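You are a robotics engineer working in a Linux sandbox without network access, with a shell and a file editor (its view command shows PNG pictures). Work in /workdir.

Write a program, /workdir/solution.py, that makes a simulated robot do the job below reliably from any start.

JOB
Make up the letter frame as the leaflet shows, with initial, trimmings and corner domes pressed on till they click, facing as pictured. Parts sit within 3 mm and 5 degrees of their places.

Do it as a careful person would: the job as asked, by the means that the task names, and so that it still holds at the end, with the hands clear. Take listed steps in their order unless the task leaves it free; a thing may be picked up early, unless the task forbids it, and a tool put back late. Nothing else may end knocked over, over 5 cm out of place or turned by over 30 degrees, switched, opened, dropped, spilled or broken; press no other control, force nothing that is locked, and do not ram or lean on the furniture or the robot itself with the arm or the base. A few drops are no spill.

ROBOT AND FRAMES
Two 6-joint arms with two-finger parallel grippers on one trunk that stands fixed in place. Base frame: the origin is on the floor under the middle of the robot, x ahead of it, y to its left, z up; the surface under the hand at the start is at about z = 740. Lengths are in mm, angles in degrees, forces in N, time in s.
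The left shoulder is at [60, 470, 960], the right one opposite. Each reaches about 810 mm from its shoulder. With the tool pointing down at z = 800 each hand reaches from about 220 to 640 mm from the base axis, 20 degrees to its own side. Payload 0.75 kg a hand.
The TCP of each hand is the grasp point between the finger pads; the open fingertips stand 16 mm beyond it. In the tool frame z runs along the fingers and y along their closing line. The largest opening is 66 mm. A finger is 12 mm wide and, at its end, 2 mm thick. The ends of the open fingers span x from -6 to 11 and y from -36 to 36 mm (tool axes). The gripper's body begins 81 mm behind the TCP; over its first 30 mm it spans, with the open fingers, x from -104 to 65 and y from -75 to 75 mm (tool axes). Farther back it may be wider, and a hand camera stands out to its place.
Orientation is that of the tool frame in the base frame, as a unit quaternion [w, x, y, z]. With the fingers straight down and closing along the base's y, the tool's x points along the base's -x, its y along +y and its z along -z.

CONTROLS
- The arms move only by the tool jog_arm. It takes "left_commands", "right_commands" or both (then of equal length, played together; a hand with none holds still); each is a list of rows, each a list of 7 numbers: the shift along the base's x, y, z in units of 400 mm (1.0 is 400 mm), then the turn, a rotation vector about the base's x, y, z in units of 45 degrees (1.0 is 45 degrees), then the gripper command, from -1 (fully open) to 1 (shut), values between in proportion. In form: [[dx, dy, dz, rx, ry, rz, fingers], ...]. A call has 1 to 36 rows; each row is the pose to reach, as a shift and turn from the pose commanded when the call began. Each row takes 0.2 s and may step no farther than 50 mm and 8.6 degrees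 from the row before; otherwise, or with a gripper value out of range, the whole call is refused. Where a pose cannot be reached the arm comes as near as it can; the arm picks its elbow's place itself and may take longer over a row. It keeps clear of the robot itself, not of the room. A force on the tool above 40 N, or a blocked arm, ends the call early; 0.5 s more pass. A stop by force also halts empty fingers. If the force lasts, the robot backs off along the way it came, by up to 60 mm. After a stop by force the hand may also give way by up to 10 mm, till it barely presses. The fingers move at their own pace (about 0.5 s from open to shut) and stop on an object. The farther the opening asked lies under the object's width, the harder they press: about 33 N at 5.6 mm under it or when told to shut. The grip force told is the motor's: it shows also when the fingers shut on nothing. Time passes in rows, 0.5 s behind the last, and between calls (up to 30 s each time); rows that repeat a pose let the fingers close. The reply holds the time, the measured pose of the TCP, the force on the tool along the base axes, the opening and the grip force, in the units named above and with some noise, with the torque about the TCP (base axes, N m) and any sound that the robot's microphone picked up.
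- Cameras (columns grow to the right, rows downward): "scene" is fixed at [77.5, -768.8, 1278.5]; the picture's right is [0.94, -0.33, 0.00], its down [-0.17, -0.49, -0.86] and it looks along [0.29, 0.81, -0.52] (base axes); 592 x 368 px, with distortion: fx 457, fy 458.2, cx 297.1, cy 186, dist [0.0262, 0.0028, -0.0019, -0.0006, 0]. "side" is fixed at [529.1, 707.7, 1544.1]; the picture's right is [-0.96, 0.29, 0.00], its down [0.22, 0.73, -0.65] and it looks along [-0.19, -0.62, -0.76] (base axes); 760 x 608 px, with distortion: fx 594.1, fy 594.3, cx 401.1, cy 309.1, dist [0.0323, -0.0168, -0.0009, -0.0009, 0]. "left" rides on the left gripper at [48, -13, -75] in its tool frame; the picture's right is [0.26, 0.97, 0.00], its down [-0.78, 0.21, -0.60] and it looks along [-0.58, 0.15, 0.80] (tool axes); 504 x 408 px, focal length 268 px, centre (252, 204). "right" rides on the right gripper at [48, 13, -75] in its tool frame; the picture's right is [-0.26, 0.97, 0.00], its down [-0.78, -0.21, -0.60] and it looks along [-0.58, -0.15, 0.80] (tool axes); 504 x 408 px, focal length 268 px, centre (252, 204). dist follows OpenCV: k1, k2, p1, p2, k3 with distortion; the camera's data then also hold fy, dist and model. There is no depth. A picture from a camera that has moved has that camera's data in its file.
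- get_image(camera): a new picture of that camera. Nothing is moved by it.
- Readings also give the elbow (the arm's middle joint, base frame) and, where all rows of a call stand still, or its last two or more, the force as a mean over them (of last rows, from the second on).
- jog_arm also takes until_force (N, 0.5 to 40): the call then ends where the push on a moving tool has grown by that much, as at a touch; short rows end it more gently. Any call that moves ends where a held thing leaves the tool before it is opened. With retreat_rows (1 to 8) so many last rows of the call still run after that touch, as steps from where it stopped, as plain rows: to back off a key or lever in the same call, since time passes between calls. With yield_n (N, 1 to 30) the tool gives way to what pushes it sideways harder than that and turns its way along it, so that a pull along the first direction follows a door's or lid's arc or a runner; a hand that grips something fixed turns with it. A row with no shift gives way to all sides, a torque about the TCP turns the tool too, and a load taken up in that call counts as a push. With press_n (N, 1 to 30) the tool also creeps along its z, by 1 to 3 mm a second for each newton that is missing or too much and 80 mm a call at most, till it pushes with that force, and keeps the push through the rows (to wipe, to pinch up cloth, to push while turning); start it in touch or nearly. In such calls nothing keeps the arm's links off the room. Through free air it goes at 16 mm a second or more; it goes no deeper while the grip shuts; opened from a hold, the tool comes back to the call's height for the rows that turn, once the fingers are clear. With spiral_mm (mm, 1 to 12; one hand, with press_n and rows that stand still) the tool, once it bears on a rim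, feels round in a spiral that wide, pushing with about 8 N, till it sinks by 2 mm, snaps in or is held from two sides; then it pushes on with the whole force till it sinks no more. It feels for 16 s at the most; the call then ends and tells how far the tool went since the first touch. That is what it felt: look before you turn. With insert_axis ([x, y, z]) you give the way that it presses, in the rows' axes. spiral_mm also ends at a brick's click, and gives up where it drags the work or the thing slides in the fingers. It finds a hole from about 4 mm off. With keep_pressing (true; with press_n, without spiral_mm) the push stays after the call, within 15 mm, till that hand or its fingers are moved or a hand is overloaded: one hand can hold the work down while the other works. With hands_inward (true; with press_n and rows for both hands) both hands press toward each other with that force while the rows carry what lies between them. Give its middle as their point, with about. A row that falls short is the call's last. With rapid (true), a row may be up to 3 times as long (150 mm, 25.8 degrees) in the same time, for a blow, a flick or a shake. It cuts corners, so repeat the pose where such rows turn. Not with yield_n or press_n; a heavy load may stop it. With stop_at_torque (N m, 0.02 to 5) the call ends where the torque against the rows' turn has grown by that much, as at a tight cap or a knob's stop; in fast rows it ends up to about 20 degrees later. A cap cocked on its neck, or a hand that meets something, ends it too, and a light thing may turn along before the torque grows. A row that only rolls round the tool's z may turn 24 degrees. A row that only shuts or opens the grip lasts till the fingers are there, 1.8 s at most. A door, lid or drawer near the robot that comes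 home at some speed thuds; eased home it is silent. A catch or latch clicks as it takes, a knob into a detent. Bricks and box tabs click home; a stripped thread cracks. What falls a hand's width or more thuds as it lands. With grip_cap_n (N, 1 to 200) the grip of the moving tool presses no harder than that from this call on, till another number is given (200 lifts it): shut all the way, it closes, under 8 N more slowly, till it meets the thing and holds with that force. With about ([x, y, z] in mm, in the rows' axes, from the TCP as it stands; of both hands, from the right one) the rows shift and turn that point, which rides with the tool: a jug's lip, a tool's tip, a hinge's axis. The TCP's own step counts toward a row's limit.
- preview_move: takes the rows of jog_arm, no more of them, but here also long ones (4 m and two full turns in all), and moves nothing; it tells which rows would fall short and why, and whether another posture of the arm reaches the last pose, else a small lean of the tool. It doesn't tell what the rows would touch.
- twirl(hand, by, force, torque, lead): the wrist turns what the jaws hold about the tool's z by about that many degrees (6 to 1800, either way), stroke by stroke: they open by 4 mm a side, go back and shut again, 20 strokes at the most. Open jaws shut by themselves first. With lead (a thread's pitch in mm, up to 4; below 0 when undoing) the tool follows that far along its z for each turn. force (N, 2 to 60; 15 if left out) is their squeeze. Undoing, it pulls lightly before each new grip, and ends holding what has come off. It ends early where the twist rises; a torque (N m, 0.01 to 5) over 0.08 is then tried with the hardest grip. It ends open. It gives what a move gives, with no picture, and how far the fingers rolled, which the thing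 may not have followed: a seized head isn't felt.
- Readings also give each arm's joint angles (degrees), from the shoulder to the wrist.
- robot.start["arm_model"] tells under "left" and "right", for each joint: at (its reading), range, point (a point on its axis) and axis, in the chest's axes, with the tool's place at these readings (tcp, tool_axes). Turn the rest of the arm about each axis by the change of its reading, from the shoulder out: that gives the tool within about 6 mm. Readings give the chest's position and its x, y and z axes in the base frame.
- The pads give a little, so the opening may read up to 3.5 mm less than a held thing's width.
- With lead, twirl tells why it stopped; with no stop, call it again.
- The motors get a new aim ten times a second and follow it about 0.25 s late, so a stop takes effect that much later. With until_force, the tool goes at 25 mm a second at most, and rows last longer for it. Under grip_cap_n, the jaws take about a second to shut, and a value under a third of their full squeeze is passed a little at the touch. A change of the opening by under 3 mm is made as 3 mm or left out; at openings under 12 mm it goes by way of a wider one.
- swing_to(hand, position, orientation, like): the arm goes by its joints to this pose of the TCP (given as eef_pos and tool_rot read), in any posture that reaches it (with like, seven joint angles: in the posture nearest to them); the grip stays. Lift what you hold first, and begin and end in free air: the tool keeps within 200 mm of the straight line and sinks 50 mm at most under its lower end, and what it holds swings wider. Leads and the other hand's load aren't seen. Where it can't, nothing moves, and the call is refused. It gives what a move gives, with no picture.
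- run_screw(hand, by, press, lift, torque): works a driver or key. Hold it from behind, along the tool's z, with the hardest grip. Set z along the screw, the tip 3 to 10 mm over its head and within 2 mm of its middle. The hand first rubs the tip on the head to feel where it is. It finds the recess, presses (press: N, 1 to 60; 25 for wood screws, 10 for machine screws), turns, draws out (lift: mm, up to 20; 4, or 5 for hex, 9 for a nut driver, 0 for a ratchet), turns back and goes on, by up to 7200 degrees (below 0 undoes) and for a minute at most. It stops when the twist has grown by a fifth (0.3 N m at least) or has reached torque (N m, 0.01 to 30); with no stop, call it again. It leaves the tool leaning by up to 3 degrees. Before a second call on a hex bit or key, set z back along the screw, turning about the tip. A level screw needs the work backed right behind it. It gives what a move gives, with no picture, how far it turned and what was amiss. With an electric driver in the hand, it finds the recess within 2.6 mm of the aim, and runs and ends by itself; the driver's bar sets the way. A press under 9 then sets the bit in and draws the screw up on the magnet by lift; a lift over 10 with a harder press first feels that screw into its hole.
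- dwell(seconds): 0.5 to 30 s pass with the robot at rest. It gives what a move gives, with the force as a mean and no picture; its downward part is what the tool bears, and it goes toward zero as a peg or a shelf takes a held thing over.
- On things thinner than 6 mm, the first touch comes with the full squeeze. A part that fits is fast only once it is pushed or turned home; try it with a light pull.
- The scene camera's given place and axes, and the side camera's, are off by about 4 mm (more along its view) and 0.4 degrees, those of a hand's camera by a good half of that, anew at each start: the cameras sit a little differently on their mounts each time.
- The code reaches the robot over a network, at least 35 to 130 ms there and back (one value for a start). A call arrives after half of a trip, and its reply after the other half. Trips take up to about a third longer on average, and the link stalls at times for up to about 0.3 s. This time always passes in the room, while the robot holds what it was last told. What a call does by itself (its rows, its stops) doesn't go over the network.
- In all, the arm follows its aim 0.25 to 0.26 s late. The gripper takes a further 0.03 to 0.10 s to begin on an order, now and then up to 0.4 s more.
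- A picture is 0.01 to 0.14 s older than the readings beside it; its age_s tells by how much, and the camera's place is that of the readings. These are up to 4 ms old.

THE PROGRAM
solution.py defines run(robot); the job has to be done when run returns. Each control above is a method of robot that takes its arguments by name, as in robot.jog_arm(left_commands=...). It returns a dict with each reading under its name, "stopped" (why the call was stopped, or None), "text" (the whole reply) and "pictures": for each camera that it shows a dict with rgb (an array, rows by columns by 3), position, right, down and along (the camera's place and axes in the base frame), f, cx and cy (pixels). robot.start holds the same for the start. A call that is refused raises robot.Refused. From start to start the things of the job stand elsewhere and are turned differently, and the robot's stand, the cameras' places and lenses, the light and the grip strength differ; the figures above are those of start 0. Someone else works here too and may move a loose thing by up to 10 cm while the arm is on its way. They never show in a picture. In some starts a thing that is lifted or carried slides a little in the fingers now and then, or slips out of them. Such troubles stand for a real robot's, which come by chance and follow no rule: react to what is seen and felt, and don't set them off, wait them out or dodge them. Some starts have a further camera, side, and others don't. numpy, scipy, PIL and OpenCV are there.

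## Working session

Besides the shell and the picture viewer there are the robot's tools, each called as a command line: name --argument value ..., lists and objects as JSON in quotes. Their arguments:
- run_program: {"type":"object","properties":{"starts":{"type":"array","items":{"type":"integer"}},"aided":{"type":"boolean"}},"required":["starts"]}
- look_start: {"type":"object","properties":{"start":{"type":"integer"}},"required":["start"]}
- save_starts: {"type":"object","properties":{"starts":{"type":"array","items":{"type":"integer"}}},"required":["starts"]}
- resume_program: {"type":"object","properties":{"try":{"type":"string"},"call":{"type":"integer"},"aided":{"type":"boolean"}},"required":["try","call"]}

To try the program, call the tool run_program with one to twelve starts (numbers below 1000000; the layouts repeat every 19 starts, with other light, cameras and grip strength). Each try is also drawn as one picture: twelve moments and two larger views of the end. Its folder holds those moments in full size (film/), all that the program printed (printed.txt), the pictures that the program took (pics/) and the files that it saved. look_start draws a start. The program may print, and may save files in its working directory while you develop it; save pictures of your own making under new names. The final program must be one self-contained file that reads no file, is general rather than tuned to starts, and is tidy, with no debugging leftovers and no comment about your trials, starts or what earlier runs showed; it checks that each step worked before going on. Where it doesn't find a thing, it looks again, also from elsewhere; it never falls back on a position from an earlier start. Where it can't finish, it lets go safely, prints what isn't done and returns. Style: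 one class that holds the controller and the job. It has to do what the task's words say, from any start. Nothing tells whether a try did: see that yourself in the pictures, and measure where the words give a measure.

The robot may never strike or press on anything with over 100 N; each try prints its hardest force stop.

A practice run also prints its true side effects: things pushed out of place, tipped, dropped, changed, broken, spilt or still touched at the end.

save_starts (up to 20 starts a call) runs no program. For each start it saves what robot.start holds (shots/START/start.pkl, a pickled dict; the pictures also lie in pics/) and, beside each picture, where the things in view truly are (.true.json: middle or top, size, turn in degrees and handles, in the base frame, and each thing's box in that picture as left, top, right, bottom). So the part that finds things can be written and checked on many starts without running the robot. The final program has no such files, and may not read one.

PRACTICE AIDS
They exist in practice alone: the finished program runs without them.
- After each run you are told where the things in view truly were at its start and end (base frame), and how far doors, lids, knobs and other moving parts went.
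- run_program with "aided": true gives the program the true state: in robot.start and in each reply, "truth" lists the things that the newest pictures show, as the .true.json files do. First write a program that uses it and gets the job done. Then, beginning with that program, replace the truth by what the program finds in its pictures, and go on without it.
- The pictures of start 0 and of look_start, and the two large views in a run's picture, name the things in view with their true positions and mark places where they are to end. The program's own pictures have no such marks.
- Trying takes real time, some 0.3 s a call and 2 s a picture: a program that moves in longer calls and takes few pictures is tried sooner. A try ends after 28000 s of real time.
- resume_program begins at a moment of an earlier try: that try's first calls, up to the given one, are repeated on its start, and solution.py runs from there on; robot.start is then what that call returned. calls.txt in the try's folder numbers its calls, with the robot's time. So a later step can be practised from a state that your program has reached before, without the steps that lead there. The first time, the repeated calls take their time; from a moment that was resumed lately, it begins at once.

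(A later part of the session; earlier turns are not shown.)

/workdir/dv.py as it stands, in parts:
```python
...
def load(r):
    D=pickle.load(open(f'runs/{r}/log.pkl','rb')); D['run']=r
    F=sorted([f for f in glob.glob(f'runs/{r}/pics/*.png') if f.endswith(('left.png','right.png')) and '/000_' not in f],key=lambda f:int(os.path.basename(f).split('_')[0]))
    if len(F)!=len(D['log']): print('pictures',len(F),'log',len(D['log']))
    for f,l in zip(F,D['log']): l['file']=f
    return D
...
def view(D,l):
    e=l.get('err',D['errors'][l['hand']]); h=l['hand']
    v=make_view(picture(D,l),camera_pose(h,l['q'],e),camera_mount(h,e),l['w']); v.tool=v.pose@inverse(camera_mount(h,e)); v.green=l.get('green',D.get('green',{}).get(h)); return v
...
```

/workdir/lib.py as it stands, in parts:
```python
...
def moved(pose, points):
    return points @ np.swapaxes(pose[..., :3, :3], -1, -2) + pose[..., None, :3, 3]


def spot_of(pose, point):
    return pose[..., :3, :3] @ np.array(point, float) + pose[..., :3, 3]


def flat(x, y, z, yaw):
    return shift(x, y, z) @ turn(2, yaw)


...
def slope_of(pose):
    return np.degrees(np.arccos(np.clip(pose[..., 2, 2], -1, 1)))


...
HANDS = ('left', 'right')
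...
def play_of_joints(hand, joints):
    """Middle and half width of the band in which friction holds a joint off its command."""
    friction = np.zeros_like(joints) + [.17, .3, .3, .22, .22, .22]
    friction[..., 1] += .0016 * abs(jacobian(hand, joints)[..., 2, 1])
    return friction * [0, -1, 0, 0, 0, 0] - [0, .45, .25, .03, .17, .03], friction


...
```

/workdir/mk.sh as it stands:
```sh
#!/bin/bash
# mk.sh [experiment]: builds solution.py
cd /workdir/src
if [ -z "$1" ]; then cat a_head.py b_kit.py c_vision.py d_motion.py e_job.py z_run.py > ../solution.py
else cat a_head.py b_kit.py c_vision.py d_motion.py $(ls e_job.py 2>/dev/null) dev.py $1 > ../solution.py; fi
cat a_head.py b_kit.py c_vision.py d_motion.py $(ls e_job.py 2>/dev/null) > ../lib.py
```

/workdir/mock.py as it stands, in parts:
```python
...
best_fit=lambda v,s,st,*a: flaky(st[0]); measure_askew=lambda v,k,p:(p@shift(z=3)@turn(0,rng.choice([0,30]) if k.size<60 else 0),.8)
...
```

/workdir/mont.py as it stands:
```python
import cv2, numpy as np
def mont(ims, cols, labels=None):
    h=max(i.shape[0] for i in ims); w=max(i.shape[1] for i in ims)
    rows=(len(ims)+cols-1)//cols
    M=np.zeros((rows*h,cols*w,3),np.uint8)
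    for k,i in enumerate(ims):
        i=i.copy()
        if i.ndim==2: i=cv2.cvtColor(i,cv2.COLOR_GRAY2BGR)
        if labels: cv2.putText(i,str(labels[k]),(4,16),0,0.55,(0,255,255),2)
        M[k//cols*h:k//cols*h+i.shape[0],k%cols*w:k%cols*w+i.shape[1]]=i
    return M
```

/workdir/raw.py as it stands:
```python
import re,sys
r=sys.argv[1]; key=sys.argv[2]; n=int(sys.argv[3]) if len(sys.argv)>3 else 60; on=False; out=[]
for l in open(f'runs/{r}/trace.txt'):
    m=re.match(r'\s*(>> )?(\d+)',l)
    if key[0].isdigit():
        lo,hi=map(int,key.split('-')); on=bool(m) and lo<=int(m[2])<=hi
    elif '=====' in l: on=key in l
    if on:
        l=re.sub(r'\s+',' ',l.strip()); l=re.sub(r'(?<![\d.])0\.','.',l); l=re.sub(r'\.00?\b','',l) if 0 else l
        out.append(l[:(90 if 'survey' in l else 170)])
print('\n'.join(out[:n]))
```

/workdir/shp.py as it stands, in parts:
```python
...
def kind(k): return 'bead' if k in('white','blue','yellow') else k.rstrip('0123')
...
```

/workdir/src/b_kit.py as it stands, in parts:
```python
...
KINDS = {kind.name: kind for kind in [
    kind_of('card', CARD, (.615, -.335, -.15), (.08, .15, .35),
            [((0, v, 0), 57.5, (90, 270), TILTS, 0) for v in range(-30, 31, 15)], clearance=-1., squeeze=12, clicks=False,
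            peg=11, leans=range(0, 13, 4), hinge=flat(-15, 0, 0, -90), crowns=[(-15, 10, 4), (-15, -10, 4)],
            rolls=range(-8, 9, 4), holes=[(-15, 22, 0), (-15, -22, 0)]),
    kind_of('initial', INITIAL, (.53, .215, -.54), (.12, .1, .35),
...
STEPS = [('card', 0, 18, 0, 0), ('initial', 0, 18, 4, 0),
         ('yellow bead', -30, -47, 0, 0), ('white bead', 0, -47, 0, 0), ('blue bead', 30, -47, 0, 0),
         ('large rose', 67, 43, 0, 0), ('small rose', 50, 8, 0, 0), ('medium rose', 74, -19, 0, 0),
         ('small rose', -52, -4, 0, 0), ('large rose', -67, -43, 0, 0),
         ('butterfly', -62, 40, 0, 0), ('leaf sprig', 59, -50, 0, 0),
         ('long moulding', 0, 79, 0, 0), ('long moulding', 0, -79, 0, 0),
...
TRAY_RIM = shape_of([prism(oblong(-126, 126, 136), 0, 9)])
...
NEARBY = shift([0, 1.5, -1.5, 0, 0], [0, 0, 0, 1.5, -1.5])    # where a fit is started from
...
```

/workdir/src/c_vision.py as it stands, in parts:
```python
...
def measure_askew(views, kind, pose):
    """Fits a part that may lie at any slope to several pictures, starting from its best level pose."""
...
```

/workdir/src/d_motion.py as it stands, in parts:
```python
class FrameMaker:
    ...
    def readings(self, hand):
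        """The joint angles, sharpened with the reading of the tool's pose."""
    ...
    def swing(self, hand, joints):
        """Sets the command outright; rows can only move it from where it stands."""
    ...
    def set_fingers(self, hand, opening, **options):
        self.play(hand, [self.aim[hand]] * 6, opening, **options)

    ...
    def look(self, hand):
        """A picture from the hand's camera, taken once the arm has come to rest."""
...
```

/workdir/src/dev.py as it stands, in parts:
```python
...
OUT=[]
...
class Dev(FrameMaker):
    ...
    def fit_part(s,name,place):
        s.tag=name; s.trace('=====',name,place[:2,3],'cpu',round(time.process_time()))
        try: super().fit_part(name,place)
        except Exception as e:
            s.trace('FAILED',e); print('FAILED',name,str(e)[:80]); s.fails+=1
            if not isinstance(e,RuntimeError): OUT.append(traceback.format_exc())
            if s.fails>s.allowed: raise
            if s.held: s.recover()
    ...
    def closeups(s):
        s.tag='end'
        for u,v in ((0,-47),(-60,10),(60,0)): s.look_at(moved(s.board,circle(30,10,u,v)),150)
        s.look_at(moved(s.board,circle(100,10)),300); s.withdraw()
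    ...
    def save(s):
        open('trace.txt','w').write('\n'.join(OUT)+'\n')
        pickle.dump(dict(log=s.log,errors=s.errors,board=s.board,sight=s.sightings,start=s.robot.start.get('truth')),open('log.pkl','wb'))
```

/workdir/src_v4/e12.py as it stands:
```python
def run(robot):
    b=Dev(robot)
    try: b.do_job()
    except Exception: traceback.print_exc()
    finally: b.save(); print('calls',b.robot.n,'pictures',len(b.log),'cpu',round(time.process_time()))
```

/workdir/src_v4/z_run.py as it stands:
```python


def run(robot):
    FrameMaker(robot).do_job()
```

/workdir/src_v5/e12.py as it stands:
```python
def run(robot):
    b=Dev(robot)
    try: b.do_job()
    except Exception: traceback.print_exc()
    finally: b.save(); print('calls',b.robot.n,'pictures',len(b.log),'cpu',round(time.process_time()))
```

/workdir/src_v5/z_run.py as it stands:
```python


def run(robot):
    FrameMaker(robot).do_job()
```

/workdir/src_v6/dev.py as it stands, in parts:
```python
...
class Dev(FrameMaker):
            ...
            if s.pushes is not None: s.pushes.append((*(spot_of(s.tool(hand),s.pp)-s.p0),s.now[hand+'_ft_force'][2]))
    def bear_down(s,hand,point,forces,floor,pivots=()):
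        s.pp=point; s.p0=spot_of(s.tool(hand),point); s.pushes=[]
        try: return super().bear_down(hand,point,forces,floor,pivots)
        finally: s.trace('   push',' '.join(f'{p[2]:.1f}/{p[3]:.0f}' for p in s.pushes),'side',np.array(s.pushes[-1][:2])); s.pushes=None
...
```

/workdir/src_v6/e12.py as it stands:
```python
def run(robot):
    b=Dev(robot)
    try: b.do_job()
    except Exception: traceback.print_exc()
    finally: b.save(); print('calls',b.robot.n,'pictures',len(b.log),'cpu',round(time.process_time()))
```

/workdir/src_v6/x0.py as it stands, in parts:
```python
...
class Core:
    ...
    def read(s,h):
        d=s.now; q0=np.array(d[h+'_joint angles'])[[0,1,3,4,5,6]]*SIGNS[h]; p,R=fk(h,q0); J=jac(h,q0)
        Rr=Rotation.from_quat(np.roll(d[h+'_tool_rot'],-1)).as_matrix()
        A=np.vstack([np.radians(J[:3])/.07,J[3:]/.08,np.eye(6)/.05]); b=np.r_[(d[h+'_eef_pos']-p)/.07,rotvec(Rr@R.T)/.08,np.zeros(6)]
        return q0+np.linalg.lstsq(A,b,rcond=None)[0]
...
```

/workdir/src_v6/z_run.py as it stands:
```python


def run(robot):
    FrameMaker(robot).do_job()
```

```bash
cd /workdir/src; sed -n 331,650p e_job.py; cat dev.py
```

```text
        self.lower_onto(hand, shift(z=level - lowest.min()) @ tool, tip)
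        return self.bear_down(hand, tip, [(4, np.inf)], level - 7) + TOUCH_GIVE - level

    def set_lightly(self, pose):
        """Lowers the held part till it bears; gives how much higher than this pose that is."""
        hand, point = self.held.hand, self.held.pose[:3, 3]
        self.lower_onto(hand, self.tool_for(shift(z=1) @ pose), point)
        return self.bear_down(hand, point, [(3.5, np.inf)], pose[2, 3] - 6) + TOUCH_GIVE - pose[2, 3]

    def check_hold(self, view):
        """Follows the held part's sliding in the fingers; tells whether its pose is still well known."""
        held, kind, tool = self.held, self.held.part.kind, self.tool(self.held.hand)
        frame, first = pinch_frame(tool), tool @ held.first_pose
        pose, score = follow(view, held.edges, first, [.3, .05, 1.5, .1, 3, kind.swivel], frame)
        _, tipped, turned = frame[:3, :3].T @ rotation_between(first, pose)
        self.trace('hover', score, (inverse(frame) @ (pose - first))[[0, 2], 3], tipped, turned, self.now[f'{held.hand}_gripper_width'])
        if not self.still_holding():
            raise InterruptedError(f'the {kind.name} slipped out of the fingers')
        if score > .3:
            held.pose = inverse(tool) @ pose
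        return score > .3 and abs(tipped) < 10 and abs(turned) < 3 and norm((pose - first)[:3, 3]) < 4

    def still_holding(self):
        return self.held is not None and self.now[f'{self.held.hand}_gripper_width'] > .5 * self.held.width

    def let_go(self, hand, opening):
        self.held = None
        self.play(hand, [self.aim[hand]] * 4, opening)
        self.rise(hand, 35, 7)

    def put_down(self, pose):
        hand, part = self.held.hand, self.held.part
        self.travel(hand, shift(z=30) @ pose @ inverse(self.held.pose))
        sure = self.check_hold(self.look(hand))
        rise = self.set_lightly(pose)
        self.trace('down', rise)
        part.pose, part.suspect = pose, part.askew or not sure or abs(rise) > 3.5
        part.regrips, part.askew = part.regrips + (not part.askew), False
        self.let_go(hand, self.held.width + 10)

    def set_aside(self):
        """Puts the held part down wherever that is easiest."""
        held, relief = self.held, self.relief(self.held.part)
        grips = Record(poses=inverse(held.pose)[None], widths=np.array([held.width]))
        self.put_down(min(self.resting_places(held.part, relief),
                          key=lambda rest: self.grip_costs(held.hand, grips, rest, relief, 10)[0]))

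    def recover(self):
        """After a stop: frees the hand, and notes where a part that slipped out has fallen."""
        hand, held = self.active, self.held
        self.note(self.robot.dwell(seconds=1))
        if self.still_holding():
            self.rise(hand, 20)
            return self.set_aside()
        if held:
            pose = self.tool(hand) @ held.pose
            held.part.pose = self.lying(held.part.kind, *pose[:2, 3], yaw_of(pose))
            held.part.suspect = True
        self.let_go(hand, self.now[f'{hand}_gripper_width'] + 10)

    # ------------------------------------------------------------ fitting a part

    def feel_goal(self, goal, raised):
        """Sharpens the held part's place by setting it on the peg beside its hole, and by the sight of that peg."""
        hand, kind = self.held.hand, self.held.part.kind
        view = self.look(hand)
        self.check_hold(view)
        rise = self.set_lightly(goal @ raised @ shift(*5 * self.held.pose[1, :3]))
        self.rise(hand, 10 - min(rise, 0), 4)
        felt = shift(z=rise if abs(rise) < 4 else 0) @ goal
        if kind.size > 60:
            self.trace('felt', rise)
            return felt
        peg = PIN_IN_HOLE if kind.shape is DOME else peg_shape(0, 0, kind.peg)
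        seen, score = best_fit([view], peg, NEARBY @ felt, [3, 3, .01, .01, .01, .01], None, (3, 2, 1.3, .9, .7))
        self.trace('felt', rise, score, (inverse(pinch_frame(self.tool(hand))) @ (seen - felt))[:2, 3])
        return seen if score > .58 and norm((seen - felt)[:2, 3]) < 4 else felt

    def tool_for(self, pose):
        """The tool pose that brings the held part to a pose; one that has tipped is levelled if the arm allows."""
        held = self.held
        levelled, as_gripped = pose @ inverse(held.pose), pose @ inverse(held.first_pose)
        as_gripped[:3, 3] += pose[:3, 3] - spot_of(as_gripped, held.pose[:3, 3])
        strains = strain(self.joints_for(held.hand, np.array([levelled, as_gripped])))
        return levelled if strains[0] < strains[1] + 4 else as_gripped

    def set_on_pegs(self, ending):
        """Lowers the held part on to its pegs, feeling round if it misses; tells whether it is on."""
        held, goal = self.held, self.board @ ending.place
        hand, kind = held.hand, held.part.kind
        raised = shift(z=kind.peg) @ ending.lean
        self.travel(hand, shift(z=28) @ goal @ raised @ inverse(held.pose))
        if ending.early or kind.size < 60:
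            goal = self.feel_goal(goal, raised)
        over, misses = goal @ raised, []
        top, home = over[2, 3], kind.clicks and kind.size < 60 and not ending.early
        floor = top - kind.peg + (-1.5 if home else ending.height)
        entered = top - 2 if ending.early else top - 3 if home or ending.toll else floor + 2.5
        forces = [(4, np.inf), (8, np.inf), (11, np.inf)]
        forces += [(force, entered) for force in range(14, int(.8 * kind.squeeze) + 1, 3) if home]
        while len(misses) < 9 and self.check_hold(self.look(hand)):
            tool, point = self.tool_for(over), held.pose[:3, 3]
            self.lower_onto(hand, shift(*likeliest_entry(misses), -.5) @ tool, point)
            self.trace('at', (inverse(pinch_frame(tool)) @ np.r_[spot_of(self.tool(hand), point) - over[:3, 3], 0])[:3])
            holes = sorted((spot_of(held.pose, hole) for hole in kind.holes), key=norm)
            height = self.bear_down(hand, point, forces, floor, [] if ending.toll else holes, 0 if misses else 3.5)
            self.trace('set', *pinch_frame(tool)[:2, :2].T @ likeliest_entry(misses), height - goal[2, 3], self.clicks)
            if height < entered:
                return True
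            spot = (spot_of(self.tool(hand), point) - over[:3, 3])[:2]
            misses.append((spot, height < top - (.9 if kind.size < 60 else 2.5)))
            if height < top - 2.5:
                self.check_hold(self.look(hand))
                self.glide(hand, shift(*spot) @ self.tool_for(over), 3)
            self.rise(hand, top + 9 - spot_of(self.tool(hand), point)[2], 4)
        return False

    def best_touch(self, part, spot, headings):
        """The cheapest hand and pose for touching a spot with the lowest edge of the shut fingertips."""
        heading, tilt = np.array(list(product(headings, range(0, 66, 5)))).T
        tips = finger_points(0, 1)
        contact = np.where(tilt[:, None] > 3, tips[0], tips[2])
        grips = Record(poses=turn(2, heading) @ turn(1, 180 - tilt) @ shift(*-contact.T), widths=0 * tilt,
                       costs=(tilt / 25) ** 2)
        costs = self.costs_at(grips, shift(*spot), self.relief(part), 0)
        return self.best_move(grips, costs + [[2 * (hand != self.active)] for hand in HANDS])

    def topple(self, part):
        """Pushes a part that stands on its side over on to its underside."""
        kind, yaw = part.kind, np.degrees(np.arctan2(*-part.pose[1::-1, 2]))
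        heights = moved(part.pose, kind.corners)[:, 2]
        low, tall = heights.min(), np.ptp(heights)
        face = flat(*spot_of(part.pose, np.mean(kind.crowns, 0))[:2], low + .62 * tall, yaw)
        move = self.best_touch(part, spot_of(face, (-12, 0, 0)), yaw + np.arange(-90, 91, 15))
        self.trace('topple', move.hand, move.cost, 180 - slope_of(move.grip), face[:3, 3], yaw)
        self.set_fingers(move.hand, 0, grip_cap_n=200)
        start, *stroke = [shift(*spot_of(face, spot)) @ move.grip
                          for spot in ((-12, 0, 0), (-2, 0, 0), (.9 * tall, 0, .4 * tall))]
        self.travel(move.hand, shift(z=30) @ start)
        self.lower_onto(move.hand, start, inverse(move.grip)[:3, 3])
        for pose in stroke:
            self.glide(move.hand, pose, 1.5)
        self.rise(move.hand, 30)
        part.pose = self.lying(kind, *spot_of(face, (12 + tall / 2, 0, 0))[:2], yaw_of(part.pose))
        part.suspect = True

    def press(self, part, crown, force, offset=(0, 0)):
        """Presses on a spot of a part with the shut fingertips, ever harder till it clicks."""
        move = self.best_touch(part, spot_of(part.pose, crown), ALL_ROUND)
        hand, point = move.hand, inverse(move.grip)[:3, 3]
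        self.travel(hand, shift(*spot_of(part.pose, crown) + [0, 0, 30]) @ move.grip, 20)
        pose, score = locate(self.look(hand), part.kind, part.pose, 2)
        spot = spot_of(pose if score > .55 and norm((pose - part.pose)[:2, 3]) < 3.5 else part.pose, crown)
        tool = shift(*spot) @ move.grip
        self.set_fingers(hand, 0, grip_cap_n=200)
        self.lower_onto(hand, shift(*pinch_frame(tool)[:3, :3] @ [*offset, 1]) @ tool, point)
        height = self.bear_down(hand, point, [(push, np.inf) for push in range(6, force + 1, 5)],
                                self.board[2, 3] + crown[2] - 3)
        self.trace('pressed', hand, move.cost, score, (pose - part.pose)[:2, 3], offset, height - spot[2], self.clicks)
        self.rise(hand, 35)
        self.play(hand, [self.aim[hand]] * 3, 30)

    def straighten(self, part, twist):
        """Turns a part on its peg, as far toward a twist as one grip allows."""
        relief, grips = self.relief(part), self.grips_for(part)
        twist = np.clip(twist, -45, 45)
        move = self.best_move(grips, sum(self.costs_at(grips, part.pose @ turn(2, yaw), relief, 8) for yaw in (0, twist)))
        self.trace('straighten', move.hand, move.cost, twist)
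        if move.cost < 100:
            self.travel(move.hand, shift(z=33) @ part.pose @ move.grip, move.width + 8)
            pose, _ = locate(self.look(move.hand), part.kind, part.pose, 2)
            self.lower_onto(move.hand, shift(z=1) @ pose @ move.grip, PINCH)
            self.set_fingers(move.hand, 0, grip_cap_n=part.kind.squeeze)
            self.glide(move.hand, shift(z=1) @ pose @ turn(2, twist) @ move.grip, 2)
            self.trace('twisted', self.now[f'{move.hand}_gripper_width'])
            self.let_go(move.hand, move.width + 6)

    def facing_error(self, part, goal):
        """How far a part on its peg is turned from its place; None if it isn't seen there."""
        kind, views = part.kind, []
        pose, score = locate(self.look(self.active), kind, part.pose, 2)
        while score < .6 or norm((pose - goal)[:2, 3]) > 3.5:
            self.trace('unsure', score, (inverse(goal) @ pose)[:3, 3], wrapped(yaw_of(pose) - yaw_of(goal)))
            if len(views) == 2:
                return None
            views.append(self.close_view(kind, goal, views))
            pose, score = measure(views[-1], kind, part.pose)
        self.trace('placed', score, (inverse(goal) @ pose)[:3, 3], wrapped(yaw_of(pose) - yaw_of(goal)))
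        return wrapped(yaw_of(pose) - yaw_of(goal)) if kind.period else 0

    def secure(self, part, goal, clicks):
        """Presses a part on its peg till it has clicked, and turns it as pictured; tells whether it is so."""
        kind, offsets, twists = part.kind, list(PRESS_OFFSETS), 0
        while True:
            error = self.facing_error(part, goal)
            if error is None:
                return self.clicks > clicks
            part.pose = goal @ flat(0, 0, 1.5 * (self.clicks == clicks), error)
            if kind.size < 60 and abs(error) > 3 + twists / 2 and twists < 4 + abs(error) // 45:
                self.straighten(part, -error)
                twists += 1
            elif self.clicks == clicks and offsets:
                self.press(part, kind.crowns[0], 36, offsets.pop(0))
            else:
                break
        if self.clicks == clicks or abs(error) > 5:
            raise RuntimeError(f'the {kind.name} is on its peg but would not ' + ('turn' if self.clicks > clicks else 'click'))
        return True

    def bed_in(self, part, goal):
        """Sees that the card or a moulding lies flat on its pegs, tapping it down if not; tells whether it does."""
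        kind = part.kind
        crowns = np.array(kind.crowns, float)
        span = crowns[0] - crowns[1]
        for taps in range(4):
            views = [self.close_view(kind, goal)]
            views.append(self.close_view(kind, goal, views))
            starts = [goal @ screw(np.r_[0, 0, lift, np.cross(span, [0, 0, 1]) / norm(span) * slope])
                      for lift, slope in ((0, 0), (kind.peg, 0), (kind.peg / 2, 5), (kind.peg / 2, -5))]
            part.pose, score = best_fit(views, kind.shape, starts, [2, 2, 3, 3, 3, 2])
            gaps = moved(inverse(goal) @ part.pose, crowns) - crowns
            self.trace('bedded', score, gaps, slope_of(part.pose))
            if score < .5 or abs(gaps[:, :2]).max() > 4:
                break
            if gaps[:, 2].max() < 4:
                return True
            if taps < 3:
                self.press(part, crowns[gaps[:, 2].argmax()], 11)
        return False

    def advance(self, part, place, clicks):
        """Brings a part one move nearer to its place; gives its pose there once it sits right."""
        kind = part.kind
        if not self.inspect(part):
            self.survey(kind)
            return None
        if part.askew and 70 < slope_of(part.pose) < 110:
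            return self.topple(part)
        goal = self.board @ place
        if kind.clicks and not part.askew and norm((part.pose - goal)[:2, 3]) < 3.5:
            return goal if self.secure(part, goal, clicks) else None
        move = self.plan(part, place)
        self.trace('plan', move.hand, move.cost, 'tilt', 180 - slope_of(move.grip), 'rest', (move.rest[:3, 3], yaw_of(move.rest))
                   if move.rest is not None else ('lean', slope_of(move.ending.lean), move.ending.early))
        if move.cost > 100:
            raise RuntimeError(f'no grip brings the {kind.name} to its place')
        if not self.pick_up(part, move):
            part.suspect = True
            part.bad_grips.append(move.grip)
            if len(part.bad_grips) % 2 == 0:
                self.survey(kind)
        elif move.rest is not None:
            self.put_down(move.rest)
        elif self.set_on_pegs(move.ending):
            goal = self.board @ move.ending.place
            part.pose, part.suspect = goal, True
            self.let_go(move.hand, self.held.width + 6)
            if self.secure(part, goal, clicks) if kind.clicks else self.bed_in(part, goal):
                return goal
        else:
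            part.bad_grips.append(move.grip)
            self.set_aside()
        return None

    def fit_part(self, name, place):
        """Does one step of the leaflet, trying again where something goes wrong."""
        clicks, stopped = self.clicks, False
        for _ in range(self.TRIES):
            try:
                if stopped:
                    self.recover()
                    stopped = False
                loose = [part for part in self.parts if part.kind.name == name and not part.done]
                if all(part.pose is None for part in loose):
                    self.survey(KINDS[name])
                    continue
                part = min((part for part in loose if part.pose is not None),
                           key=lambda part: norm((part.pose - self.board @ place)[:2, 3]))
                goal = self.advance(part, place, clicks)
                if goal is not None:
                    part.pose, part.done = goal, True
                    return
            except (InterruptedError, self.robot.Refused) as stop:
                print(stop)
                self.trace('STOP', stop)
                stopped = True
        raise RuntimeError(f'the {name} would not go on')

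    def trace(self, *values):
        pass

    def withdraw(self):
        """Puts down what is still held and takes the hand clear."""
        for _ in range(3):
            try:
                if self.held:
                    self.recover()
                if self.active:
                    self.park(self.active)
                return
            except (InterruptedError, self.robot.Refused) as stop:
                print(stop)

    def do_job(self):
        try:
            self.prepare()
            while not self.survey() and self.surveys < 3:
                print('Not all parts were seen; looking again.')
            for name, *place in STEPS:
                self.fit_part(name, flat(*place))
        except (RuntimeError, InterruptedError, self.robot.Refused) as trouble:
            print('Stopped:', trouble)
        self.withdraw()
        missing = [part.kind.name for part in self.parts if not part.done]
        print('Not done: ' + ', '.join(missing) if missing else 'The frame is made up.')


# ---- development wrapper
import pickle, time, traceback
np.set_printoptions(precision=2,suppress=True,linewidth=220)
class Tap:
    def __init__(s,robot): s.r=robot; s.start=robot.start; s.Refused=robot.Refused; s.n=0; s.last=None
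    def __getattr__(s,k):
        def f(**kw):
            s.n+=1; r=getattr(s.r,k)(**kw); s.last=r
            if k!='get_image':
                for ln in r['text'].split('\n'):
                    if not ln.startswith(('left','right','chest','time_s','stops so')): OUT.append(f'   >> {s.n} {ln[:200]}')
            return r
        return f
OUT=[]
def fmt(v):
    if isinstance(v,(float,np.floating)): return f'{v:.2f}'
    if isinstance(v,(tuple,list)): return '('+' '.join(map(fmt,v))+')'
    if isinstance(v,np.ndarray): return '['+' '.join(f'{x:.1f}' for x in v.ravel())+']'
    return str(v)
class Dev(FrameMaker):
    TRIES=7
    def __init__(s,robot): s.log=[]; s.tag=''; s.truth=None; s.pushes=None; super().__init__(Tap(robot))
    def trace(s,*v): OUT.append(f'{s.robot.n} '+' '.join(map(fmt,v)))
    def look(s,hand):
        import sys
        v=super().look(hand); r=s.robot.last; s.truth=r.get('truth'); v.n=s.robot.n; f=sys._getframe(1); tag=f.f_code.co_name
        while f.f_code.co_name in ('look_at','close_view','<listcomp>'): f=f.f_back; tag=f.f_code.co_name
        s.log.append(dict(n=s.robot.n,tag=tag,name=s.tag,hand=hand,q=s.readings(hand),now={k:v for k,v in s.now.items() if k.startswith(hand)},err=s.errors[hand].copy(),board=s.board.copy(),w=s.now[hand+'_gripper_width'],truth=s.truth,green=s.green[hand],focal=v.focal,
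                          held=s.held and (s.held.part.kind.name,s.held.pose.copy()),parts=[(p.kind.name,None if p.pose is None else p.pose.copy(),p.done) for p in s.parts],tray=s.tray,riser=s.riser))
        return v
    inject=None; fails=0; allowed=2
    def play(s,hand,path,opening=None,**k):
        import sys
        if s.inject is not None and s.held and sys._getframe(2).f_code.co_name=='set_on_pegs' and sys._getframe(1).f_code.co_name=='travel':
            rng,s.inject=s.inject,None; P=(inverse(s.board)@s.tool(hand,path)@s.held.pose)[:,:2,3]; over=np.nonzero((abs(P)<[130,105]).all(1))[0]
            i=int(rng.choice(over if len(over) else len(path))); i=max(min(i,len(path)-3)-2,0)
            super().play(hand,path[:i+1]); super().play(hand,path[i:i+4],s.held.width+14); super().play(hand,[s.aim[hand]]*2); super().play(hand,[s.aim[hand]]*5,0)
            raise InterruptedError('injected drop')
        try: super().play(hand,path,opening,**k)
        finally:
            if s.pushes is not None: s.pushes.append((*(spot_of(s.tool(hand),s.pp)-s.p0),s.now[hand+'_ft_force'][2]))
    def bear_down(s,hand,point,forces,floor,*more):
        s.pp=point; s.p0=spot_of(s.tool(hand),point); s.pushes=[]
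        try: return super().bear_down(hand,point,forces,floor,*more)
        finally: s.trace('   push',' '.join(f'{p[2]:.1f}/{p[3]:.0f}' for p in s.pushes),'side',np.array(s.pushes[-1][:2])); s.pushes=None
    def tell(s,name):
        key=name.split()[-1]; s.trace('truth',[(np.array(x['centre']),x['yaw'],x['tilt']) for x in s.truth or [] if key in x['name'] and abs(x['centre'][1]-s.board[1,3])<160 and abs(x['centre'][0]-s.board[0,3])<140])
    def inspect(s,part):
        sus=part.suspect; r=super().inspect(part)
        if sus or part.askew or not r: s.tell(part.kind.name)
        return r
    def fit_part(s,name,place):
        s.tag=name; s.trace('=====',name,place[:2,3],'cpu',round(time.process_time()))
        try: super().fit_part(name,place)
        except Exception as e:
            s.trace('FAILED',e); print('FAILED',name,str(e)[:80]); s.fails+=1
            if not isinstance(e,RuntimeError): OUT.append(traceback.format_exc())
            if s.fails>s.allowed: raise
            if s.held: s.recover()
    def share_out(s,chart,sought):
        r=super().share_out(chart,sought); s.trace('survey',r,[(p.kind.name[:7],None if p.pose is None else np.r_[p.pose[:2,3],yaw_of(p.pose)].round()) for p in s.parts if not p.done]); return r
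    def closeups(s):
        s.tag='end'
        for u,v in ((0,-47),(-60,10),(60,0)): s.look_at(moved(s.board,circle(30,10,u,v)),150)
        s.look_at(moved(s.board,circle(100,10)),300); s.withdraw()
    def prepare(s):
        super().prepare()
        for h in HANDS:
            M=[project(Record(pose=camera_pose(h,x.joints,s.errors[h]),**vars(x)),moved(s.board,PEGS)[x.numbers])-x.pixels for x in s.sightings if x.hand==h]
            s.trace(h,len(M),'rms',float(np.sqrt((np.vstack(M)**2).mean())),s.errors[h][:12],s.errors[h][24:])
        s.trace('board',s.board[:3,3],yaw_of(s.board))
    def save(s):
        open('trace.txt','w').write('\n'.join(OUT)+'\n')
        pickle.dump(dict(log=s.log,errors=s.errors,board=s.board,sight=s.sightings,start=s.robot.start.get('truth')),open('log.pkl','wb'))
```

```bash
cd /workdir; ./mk.sh e12.py; (time python3 mock.py 1 1 .1) 2>&1 | tail -8; cat t94.py; cat plans.py | head -40
```

```text
  File "<string>", line 1751, in fit_part
  File "<string>", line 1726, in advance
  File "<string>", line 1578, in set_on_pegs
TypeError: M.bear_down() takes from 5 to 6 positional arguments but 7 were given

real	0m3.192s
user	0m2.662s
sys	0m0.382s
from dv import *
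D=load('029_start89'); K=KINDS['short moulding']; L=[l for l in D['log'] if 1338<=l['n']<=1349]; V=[view(D,l) for l in L]
p=[x[1] for x in L[-1]['parts'] if x[0]==K.name and not x[2]][0]; mid=shift(z=6)
ims=[]
for roll in (90,-90,180,0):
    t=time.time(); drop=-moved(turn(0,roll)@inverse(mid),K.corners)[:,2].min()
    S=[p@shift(x,y,drop)@turn(0,roll)@inverse(mid) for x in range(-40,41,10) for y in (-6,0,6)]
    R=sorted((fit_outline(V,K.shape,s,[5,5,2,3,2,3],s@mid,(4,3,2)) for s in S),key=lambda f:-f[1])
    q,s=best_fit(V,K.shape,[r[0] for r in R[:4]],[5,5,5,3,3,3]); print(roll,R[0][1],s,spot_of(q,(0,0,6)),slope_of(q),time.time()-t)
    if abs(roll)==90: ims+=[draw(v,K.shape,q,300,1.6,None,f'{roll} {s:.2f}') for v in V]
cv2.imwrite('v.png',mont(ims,3))
from inst import *
import json
B={0:(437,70),1:(490,73),2:(532,66),3:(442,70),4:(547,64),5:(541,-74),6:(439,53),7:(493,80),8:(491,22),9:(488,68),10:(484,69),11:(589,17),12:(440,-30),13:(441,-19),14:(541,14),15:(543,17),16:(537,-22),17:(495,123),18:(593,76)}
NAME=dict(large='large rose',small='small rose',medium='medium rose',dome='corner dome',sprig='leaf sprig',fly='butterfly',white='white bead',blue='blue bead',yellow='yellow bead')
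ERR=dict(zip([12,11,5,9,2,0,2,14,0,12,14,16,0],pickle.load(open('errs.pkl','rb'))))
import glob
for d in sorted(glob.glob('runs/02[2-9]_*')):
    try: L=pickle.load(open(d+'/log.pkl','rb'))
    except Exception: continue
    k=int(d.split('start')[1])%19; B[k]=tuple(L['board'][:2,3]); ERR[k]=L['errors']
def scene(n):
    T={}
    for f in glob.glob(f'shots/{n}/pics/*.true.json'):
        j=json.load(open(f)); j=j if isinstance(j,list) else j.get('things') or list(j.values())[0]
        for t in j: T[(t['name'],*t['centre'])]=t
    M=[t for t in T.values() if t['name']=='corner dome']; c=np.mean([t['centre'] for t in M],0); tray=flat(c[0],c[1],744,M[0]['yaw'])@inverse(flat(332.5,-254,744,-97))
    b=FrameMaker.__new__(FrameMaker); b.board=flat(*B[n],748,-90); b.riser=None; b.active=None; b.parts=[]; b.errors=ERR.get(n,{h:np.zeros(30) for h in HANDS})
    def add(name,pose): b.parts.append(Record(kind=KINDS[name],pose=pose,done=False,regrips=0,suspect=False,askew=False,bad_grips=[]))
    for k,(x,y,a) in REF.items(): add(NAME[k.rstrip('0123')],tray@flat(x,y,744,dict(white=300,blue=30,yellow=40).get(k,a)-97))
    for t in T.values():
        nm={'mount card':'card','dotted initial':'initial'}.get(t['name'],t['name'])
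        if nm in('card','initial','long moulding','short moulding'): add(nm,flat(*t['centre'][:2],t['foot_top_z'][0],t['yaw']))
    b.tray=tray@flat(377,-259.5,744,-97); b.right_limit=moved(b.tray,TRAY_RIM.solids[0])[:,1].min()-10
    return b
if __name__=='__main__':
  for n in map(int,sys.argv[1:]) if sys.argv[1:] else range(19):
    b=scene(n); o=f'{n:2d} '; t=time.time()
    for name,*pl in STEPS:
        place=flat(*pl); L=[p for p in b.parts if p.kind.name==name and not p.done]
        if not L: o+=' ?'+name; continue
        part=min(L,key=lambda p:norm((p.pose-b.board@place)[:2,3])); o+=' '+''.join(w[0] for w in name.split())+':'
        if name=='card': b.riser=part.pose
        for i in range(3):
            m=b.plan(part,place); tl=180-slope_of(m.grip); o+=f"{m.hand[0].upper()}{'-' if m.grip[2,0]>1e-3 else ''}{tl:.0f}"+('>' if m.rest is not None else (f'l{slope_of(m.ending.lean):.0f}' if slope_of(m.ending.lean)>1 else '')+'e'*m.ending.early)
            if m.rest is None or m.cost>100: o+=f'({m.cost:.0f})' if m.cost>7 else ''; break
            part.pose=m.rest; part.regrips+=1
        part.done=True; part.pose=b.board@place
    print(o,f'{time.time()-t:.0f}s',flush=True)
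```

```bash
cd /workdir; grep -n "bear_down" mock.py; sed -i 's/def bear_down(s,hand,point,forces,floor,pivots=())/def bear_down(s,hand,point,forces,floor,pivots=(),depth=0)/' mock.py; grep -n "bear_down" mock.py; (time python3 mock.py 1 1 .1) 2>&1 | tail -8
cat > t95.py <<'E'
from dv import *
D=load('029_start89'); K=KINDS['short moulding']; L=[l for l in D['log'] if 1338<=l['n']<=1349]; V=[view(D,l) for l in L]
p=[x[1] for x in L[-1]['parts'] if x[0]==K.name and not x[2]][0]
t=time.time(); q,s=measure_askew(V,K,p); print(s,spot_of(q,(0,0,6)),slope_of(q),time.time()-t, len(V))
print(best_fit(V, K.shape, NEARBY @ p, [3, 3, 1.5, 1, 1, 6])[1])
E
python3 t95.py
```

```text
31:    def bear_down(s,h,point,forces,floor,pivots=()):
31:    def bear_down(s,h,point,forces,floor,pivots=()):
  File "<string>", line 1751, in fit_part
  File "<string>", line 1726, in advance
  File "<string>", line 1578, in set_on_pegs
TypeError: M.bear_down() takes from 5 to 6 positional arguments but 7 were given

real	0m2.708s
user	0m2.704s
sys	0m0.167s
0.6446709276504159 [287.03  46.07 749.41] 90.3295394982509 11.489055156707764 3
0.3068616160594712
```

```bash
cd /workdir; sed -i 's/def bear_down(s,h,point,forces,floor,pivots=())/def bear_down(s,h,point,forces,floor,pivots=(),depth=0)/' mock.py; (time python3 mock.py 1 1 .1) 2>&1 | tail -8; cat mock.py
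```

```text
The frame is made up.

real	0m16.160s
user	0m15.701s
sys	0m0.444s
# exercises the control flow with stubbed vision and a rigid fake arm
import sys,random,plans
src=open('solution.py').read(); exec(src)
rng=np.random.default_rng(int(sys.argv[2])); P=float(sys.argv[3])
def flaky(pose): return (pose@flat(0,0,0,rng.normal()*1.5), .3 if rng.random()<P else .9)
locate=lambda v,k,p,l: flaky(p); follow=lambda v,s,p,sp,f:(p,.9); traced=lambda v,s,p:s; measure=lambda v,k,p: flaky(p)
best_fit=lambda v,s,st,*a: flaky(st[0]); measure_askew=lambda v,k,p:(p@shift(z=3)@turn(0,rng.choice([0,30]) if k.size<60 else 0),.8)
mosaic=lambda *a: Record(grid=np.zeros((3,3,2)),free=np.ones((3,3),np.float32),corner=np.zeros(2),pitch=2.,tints=np.zeros((3,3,3))); best_match=lambda *a:(0,0,0,0)
S=pickle.load(open('shots/0/start.pkl','rb'))
class R:
    start=S; Refused=KeyError
    def dwell(s,**k): return S
class M(Dev):
    def __init__(s):
        s.q={h:backward(h,shift(290,400*SIDE[h],900)@pointing(0,0)) for h in HANDS}; super().__init__(R()); s.now=dict(S); s.floor=None
        b=plans.scene(int(sys.argv[1])); s.board,s.tray,s.right_limit=b.board,b.tray,b.right_limit; s.parts=b.parts
        for p in s.parts: p.kind=KINDS[p.kind.name]
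        s.open_view={h:make_view(S['pictures'][h],np.eye(4),CAMERA_MOUNT[h],66) for h in HANDS}
    def readings(s,h): return s.q[h]
    def note(s,r): pass
    def prepare(s): pass
    def survey(s,k=None): s.surveys+=1; return True
    def look(s,h): return Record(pose=s.tool(h)@CAMERA_MOUNT[h])
    def swing(s,h,j): s.q[h]=j
    def travel(s,h,pose,opening=None):
        super().travel(h,pose,opening); s.q[h]=s.joints_for(h,pose)
        if s.held and rng.random()<P/2: s.now[h+'_gripper_width']=rng.choice([0,s.held.width]); raise InterruptedError('x')
    def glide(s,h,pose,*a,**k): super().glide(h,pose,*a,**k); s.q[h]=s.joints_for(h,pose)
    def grip(s,part,move,pose): s.w=move.width; return super().grip(part,move,pose)
    def set_fingers(s,h,o,**k): s.now[h+'_gripper_width']=getattr(s,'w',0)
    def bear_down(s,h,point,forces,floor,pivots=(),depth=0):
        z=spot_of(s.tool(h),point)[2]; s.pp=point
        if len(forces)>3 and rng.random()<.6: s.clicks+=1
        return z if len(forces)<2 or rng.random()<P else floor
FrameMaker.play=lambda s,h,path,opening=None,**k: (np.minimum(path,JOINT_CEILING),s.aim.__setitem__(h,path[-1]))
m=M()
if len(sys.argv)>4: (sprigs(m) if sys.argv[4]=='s' else drops(m,range(20),1))
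else: m.do_job(); m.closeups()
open('mock.txt','w').write('\n'.join(OUT))
```

```bash
cd /workdir; cat src/e16.py src/e17.py | cut -c1-260; ls; python3 raw.py 029_start89 1325-1352 40 | cut -c1-220; sed -n 1325,1340p runs/029_start89/calls.txt | cut -c1-150
```

```text
import re
def run(robot):
    b=FrameMaker(robot); h='left'; out=[]
    for hd,t,r in [(-81,0,0),(-81,0,4),(-81,0,8),(-81,0,-4),(-81,10,0),(-81,-10,0),(-90,0,0),(-90,25,0),(-60,0,0),(-45,20,0),(0,0,0),(0,25,0),(-150,0,0),(-150,25,0),(-30,-20,0)]:
        R=pointing(hd,t); R=turn(1,r)@R
        b.swing(h,backward(h,shift(330,144,900)@R))
        for x in (215,230,240,245,250,255,260,270,285):
            zs=[]; lo,step=880,5
            for step in (5,.5):
                Z=lo-step*np.arange(34 if step>1 else 12); rows=[[(x-330)/400,0,(z-900)/400,0,0,0,-1] for z in Z]
                m=re.search(r'\(row (\d+): ([^;]*)',robot.preview_move(left_commands=rows)['text'])
                if not m: lo=None if step>1 else Z[-1]; break
                lo=Z[max(int(m[1])-2,0)]
            out.append((hd,t,r,x,lo,m and m[2]))
    pickle.dump(out,open('lim.pkl','wb'))
def run(robot):
    b=Dev(robot); R=[]
    try:
        for hand in HANDS:
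            pose = shift(290, 400 * SIDE[hand], 940) @ pointing(-10 * SIDE[hand], 0); b.swing(hand, backward(hand, pose))
        hand='left'
        b.travel(hand,shift(420,40*SIDE[hand],860)@pointing(-40*SIDE[hand],0)); base=b.aim[hand].copy()
        def rec(t): R.append((t,b.aim[hand]-base,b.readings(hand)-base,b.now['time_s']))
        for t,rows,step in (('zero',2,[0,0,0]),('el2',2,[0,0,.1]),('elswing',0,[0,0,.1]),('el1',1,[0,0,.1]),('el6',6,[0,0,.1]),('sh2',2,[0,.08,0]),('shswing',0,[0,.08,0]),('wa2',2,[.05,0,0]),('waswing',0,[.05,0,0])):
            b.swing(hand,base+[-3,0,-3,0,0,0]); b.swing(hand,base); rec(t)
            for k in range(1,14):
                q=base+k*np.r_[step,0,0,0]
                if rows: b.play(hand,[q]*rows)
                else: b.swing(hand,q)
                rec(t)
    except Exception: traceback.print_exc()
    import itertools
    for t,g in itertools.groupby(R,lambda r:r[0]):
        g=list(g); print(t,'dt',round((g[-1][3]-g[0][3])/13,2))
        for j in (0,1,2,4): print('  ',j,' '.join(f'{r[2][j]:.2f}' for r in g))
ba.pkl
ba.py
base.py
beads.pkl
boards.pkl
cal0.pkl
dry.py
dv.py
e1.py
e2.py
e3.py
e4.py
e5.py
e6.py
ed.py
errs.pkl
fly.pkl
geo.py
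inst.py
k.pkl
kin.py
lib.py
lib_old.py
mk.sh
mock.py
mock.txt
mont.py
p1.py
p1.txt
p2.txt
pics
placed.pkl
plans.py
r66.pkl
raw.py
recal.py
runs
sheet.py
shots
shp.py
shp0.pkl
shp1.pkl
shp2.pkl
shp2.py
shp3.pkl
solution.py
src
src_v1
src_v2
src_v3
src_v4
src_v5
src_v6
st.py
start0
t.png
t1.py
t10.py
t11.py
t12.py
t13.py
t14.py
t15.py
t16.py
t17.py
t18.py
t19.py
t2.py
t20.py
t21.py
t22.py
t23.py
t24.py
t25.py
t26.py
t27.py
t3.py
t30.py
t31.py
t32.py
t33.py
t34.py
t35.py
t36.py
t37.py
t38.py
t39.py
t4.py
t40.py
t41.py
t42.py
t43.py
t44.py
t45.py
t46.py
t47.py
t5.py
t50.py
t51.py
t52.py
t53.py
t54.py
t6.py
t60.py
t61.py
t62.py
t63.py
t64.py
t65.py
t66.py
t67.py
t68.py
t69.py
t7.py
t70.py
t71.py
t72.py
t73.py
t8.py
t80.py
t81.py
t82.py
t83.py
t84.py
t85.py
t86.py
t87.py
t88.py
t89.py
t9.py
t90.py
t91.py
t92.py
t93.py
t94.py
t95.py
tq.py
tr.py
tru.py
v
v.png
why.py
1328 shut 20.80 .64 [-.0 -.1] -.09
1329 twist 1.60
>> 1330 stopped in row 4 (right hand): the held thing left the tool; the commanded pose is now the measured one
1330 STOP the right arm was stopped: stopped in row 4 (right hand): the held thing left the tool; the commanded pose is now the measured one
1337 inspect short moulding .33 .26 [291.8 52.3 740.0] 69.28 [-36.2 42.6]
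1341 inspect short moulding .47 .32 [292.4 48.5 740.0] 69.28 [.7 -3.8]
1349 askew .39 [299.2 42.3 750.2] 40.11 3.01
1349 upright .31
1349 inspect short moulding .51 .43 [285.7 46.1 740.0] 70.41 [-6.7 -2.5]
1349 inspect short moulding .50 .27 [300.0 85.4 740.0] 69.28 [7.6 36.9]
1349 truth (([516.0 -30.0 754.0] -90.00 0) ([437.0 75.0 754.0] .00 0) ([358.0 -29.0 754.0] -90.00 0))
1325 2288.7 s get_image
1326 2290.8 s jog_arm
1327 2291.8 s dwell
1328 2291.9 s get_image
1329 2293.8 s jog_arm
1330 2295.7 s jog_arm
1331 2297.3 s dwell
1332 2298.8 s jog_arm
1333 2301.0 s jog_arm
1334 2307.2 s jog_arm
1335 2308.3 s swing_to
1336 2309.3 s dwell
1337 2309.4 s get_image
1338 2318.2 s jog_arm
1339 2321.3 s jog_arm
1340 2322.4 s dwell
```

```bash
cd /workdir; cat dv.py; cat st.py; cat raw.py
```

```text
from lib import *
import pickle,sys,glob,time,os
from mont import mont
np.set_printoptions(precision=2,suppress=True,linewidth=220)
def load(r):
    D=pickle.load(open(f'runs/{r}/log.pkl','rb')); D['run']=r
    F=sorted([f for f in glob.glob(f'runs/{r}/pics/*.png') if f.endswith(('left.png','right.png')) and '/000_' not in f],key=lambda f:int(os.path.basename(f).split('_')[0]))
    if len(F)!=len(D['log']): print('pictures',len(F),'log',len(D['log']))
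    for f,l in zip(F,D['log']): l['file']=f
    return D
def picture(D,l):
    return dict(rgb=cv2.imread(l['file'])[...,::-1],f=267.5,cx=252.,cy=204.)
def view(D,l):
    e=l.get('err',D['errors'][l['hand']]); h=l['hand']
    v=make_view(picture(D,l),camera_pose(h,l['q'],e),camera_mount(h,e),l['w']); v.tool=v.pose@inverse(camera_mount(h,e)); v.green=l.get('green',D.get('green',{}).get(h)); return v
def draw(v,shape,pose,size=130,zoom=3,at=None,label=None):
    c=project(v,moved(pose,np.array([[0,0,6.]])))[0] if at is None else at
    M=np.array([[-zoom,0,size*zoom/2+zoom*c[0]],[0,-zoom,size*zoom/2+zoom*c[1]]]); im=np.uint8(cv2.warpAffine(255*(v.image[...,::-1]/255)**.8,M,(int(size*zoom),)*2,flags=cv2.INTER_CUBIC).clip(0,255))
    p,n=contour(v,shape,pose)
    for q in project(v,moved(pose,p))@M[:,:2].T+M[:,2]: cv2.circle(im,tuple(np.int32(q*8)),6,(255,0,255) if zoom<0 else (0,0,255),-1,cv2.LINE_AA,3)
    if label: cv2.putText(im,label,(3,14),0,.45,(0,255,255),1)
    return im
DATA=['013_start104','014_start107','014_start106','014_start100','014_start116']

def greens(D):
    D['green']={}; P=moved(D['board'],level_loop(list(product(range(-90,91,15),range(-70,71,14))),0))
    for h in HANDS:
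        C=[]
        for l in D['log']:
            if l['tag']=='cal' and l['hand']==h:
                v=view(D,l); px=project(v,P); C.append(sample(v.image,px)[sample(v.clear,px)>0])
        D['green'][h]=np.median(np.vstack(C),0)

def recal(D):
    b=FrameMaker.__new__(FrameMaker); b.errors=dict(D['errors']); b.board=D['board']; b.sightings=list(D['sight']); b.fingertips={}
    for _ in range(2):
        for h in HANDS:
            V=[view(D,l) for l in D['log'] if l['hand']==h and l['tag'] in('cal','calibrate') and l['w']>65]
            b.fingertips[h]=Record(pixels=fingertips_in(V,camera_mount(h,b.errors[h])),focal=267.5,centre=V[0].centre)
        b.adjust_calibration()
    D['old']=D['errors']; D['errors']=b.errors; D['board']=b.board
    for l in D['log']: l['old']=l.pop('err',None)
    return b
import sys,re,glob,collections
import numpy as np
def picks(pat):
  for f in sorted(glob.glob(f'runs/{pat}/trace.txt')):
    T=open(f).read()
    if 'injected' in T: continue
    cur=None; name=None; lastpush=''
    for l in T.split('\n'):
        w=l.replace('[',' ').replace(']',' ').replace('(',' ').replace(')',' ').split()
        if len(w)<2: continue
        if w[1]=='=====' : name=' '.join(x for x in w[2:4] if x.isalpha()); place=[x for x in w[2:6] if not x.isalpha()]
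        if w[1] in('=====','plan'):
            if cur: yield cur
            cur=None
        if w[1]=='plan': cur=dict(run=f.split('start')[1].split('/')[0],n=int(w[0]),name=name,place=place,hand=w[2],cost=float(w[3]),tilt=float(w[5]),rest='lean' not in w,lean=float(w[8]) if 'lean' in w else 0,early='True' in w,ev=[])
        elif cur:
            if w[1]=='push': lastpush=' '.join(x for x in w if '/' in x)
            elif w[0]=='>>': cur['ev'].append(('snap',) if 'snap' in l else ('msg',l))
            else:
                v=[float(x) for x in w[2:] if re.fullmatch(r'-?[\d.]+',x)]; cur['ev'].append((w[1],v,lastpush))
    if cur: yield cur
def ev(p,k): return [e[1] for e in p['ev'] if e[0]==k]
if __name__=='__main__':
    P=list(picks(sys.argv[1])); K=collections.defaultdict(list)
    for p in P: K[p['name'].split()[-1] if 'rose' not in p['name'] else p['name']].append(p)
    for k,L in K.items():
        o=[]
        for p in L:
            s=ev(p,'set'); c=''
            if not ev(p,'hover'): c='X'+('a' if not ev(p,'rise') else 'r' if not ev(p,'shut') else 's')
            elif p['rest']: continue
            else: c=(f'{len(s)}' if len(s)!=1 else '')+'p'*len(ev(p,'pressed'))+'t'*len(ev(p,'twisted'))+'u'*len(ev(p,'unsure'))+'D'*len(ev(p,'down'))
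            if c: o.append(f"{p['run']}@{p['tilt']:.0f}:{c}")
        print(k,len(L),'picks,',sum(p['rest'] for p in L),'to rest:',' '.join(o))
import re,sys
r=sys.argv[1]; key=sys.argv[2]; n=int(sys.argv[3]) if len(sys.argv)>3 else 60; on=False; out=[]
for l in open(f'runs/{r}/trace.txt'):
    m=re.match(r'\s*(>> )?(\d+)',l)
    if key[0].isdigit():
        lo,hi=map(int,key.split('-')); on=bool(m) and lo<=int(m[2])<=hi
    elif '=====' in l: on=key in l
    if on:
        l=re.sub(r'\s+',' ',l.strip()); l=re.sub(r'(?<![\d.])0\.','.',l); l=re.sub(r'\.00?\b','',l) if 0 else l
        out.append(l[:(90 if 'survey' in l else 170)])
print('\n'.join(out[:n]))
```

```bash
cd /workdir; cat > resume.py <<'E'
# resume.py RUN logcall firststep [laststep] [extra code file]: builds a dev program that carries on from that moment
import sys,pickle,base64,os
r,n,k=sys.argv[1],int(sys.argv[2]),int(sys.argv[3]); k2=int(sys.argv[4]) if len(sys.argv)>4 else 20
D=pickle.load(open(f'runs/{r}/log.pkl','rb')); l=[x for x in D['log'] if x['n']>=n][0]
L=lambda a: None if a is None else a.tolist()
S=dict(errors={h:L(e) for h,e in D['errors'].items()},board=L(D['board']),tray=L(l['tray']),riser=L(l['riser']),parts=[(a,L(b),c) for a,b,c in l['parts']],
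       green={x['hand']:L(x['green']) for x in D['log']},active=l['hand'])
code=f'''S={S!r}
def run(robot):
    b=Dev(robot); A=lambda a: None if a is None else np.array(a)
    try:
        b.errors={{h:A(e) for h,e in S['errors'].items()}}; b.board,b.tray,b.riser=A(S['board']),A(S['tray']),A(S['riser']); b.green={{h:A(g) for h,g in S['green'].items()}}
        b.right_limit=moved(b.tray,TRAY_RIM.solids[0])[:,1].min()-10; b.surveys=1; b.active=S['active']
        for p,(_,pose,done) in zip(b.parts,S['parts']): p.pose,p.done=A(pose),done
        for h in HANDS:
            b.swing(h,b.readings(h)+play_of_joints(h,b.readings(h))[0]); b.set_fingers(h,66); b.open_view[h]=b.look(h)
        EXTRA
        for name,*place in STEPS[{k}:{k2}]: b.fit_part(name,flat(*place))
        b.closeups()
    except Exception as e: OUT.append(traceback.format_exc()); print('CRASH',str(e)[:100])
    finally: b.save(); print('calls',b.robot.n,'pictures',len(b.log),'cpu',round(time.process_time()))
'''
extra=open(sys.argv[5]).read() if len(sys.argv)>5 else 'def extra(b): pass\n'
open('src/e18.py','w').write(extra+code.replace('EXTRA','extra(b)')); os.system('./mk.sh e18.py')
print([(i,a) for i,(a,b,c) in enumerate(l['parts']) if not c])
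E
cat > x_sus.py <<'E'
def extra(b):
    for p in b.parts:
        if not p.done and 'moulding' in p.kind.name: p.suspect=True
E
python3 resume.py 029_start89 1337 15 16 x_sus.py; ls runs | tail -3
```

```text
[(14, 'short moulding'), (16, 'corner dome'), (17, 'corner dome'), (18, 'corner dome'), (19, 'corner dome')]
029_start88
029_start89
029_start94
```

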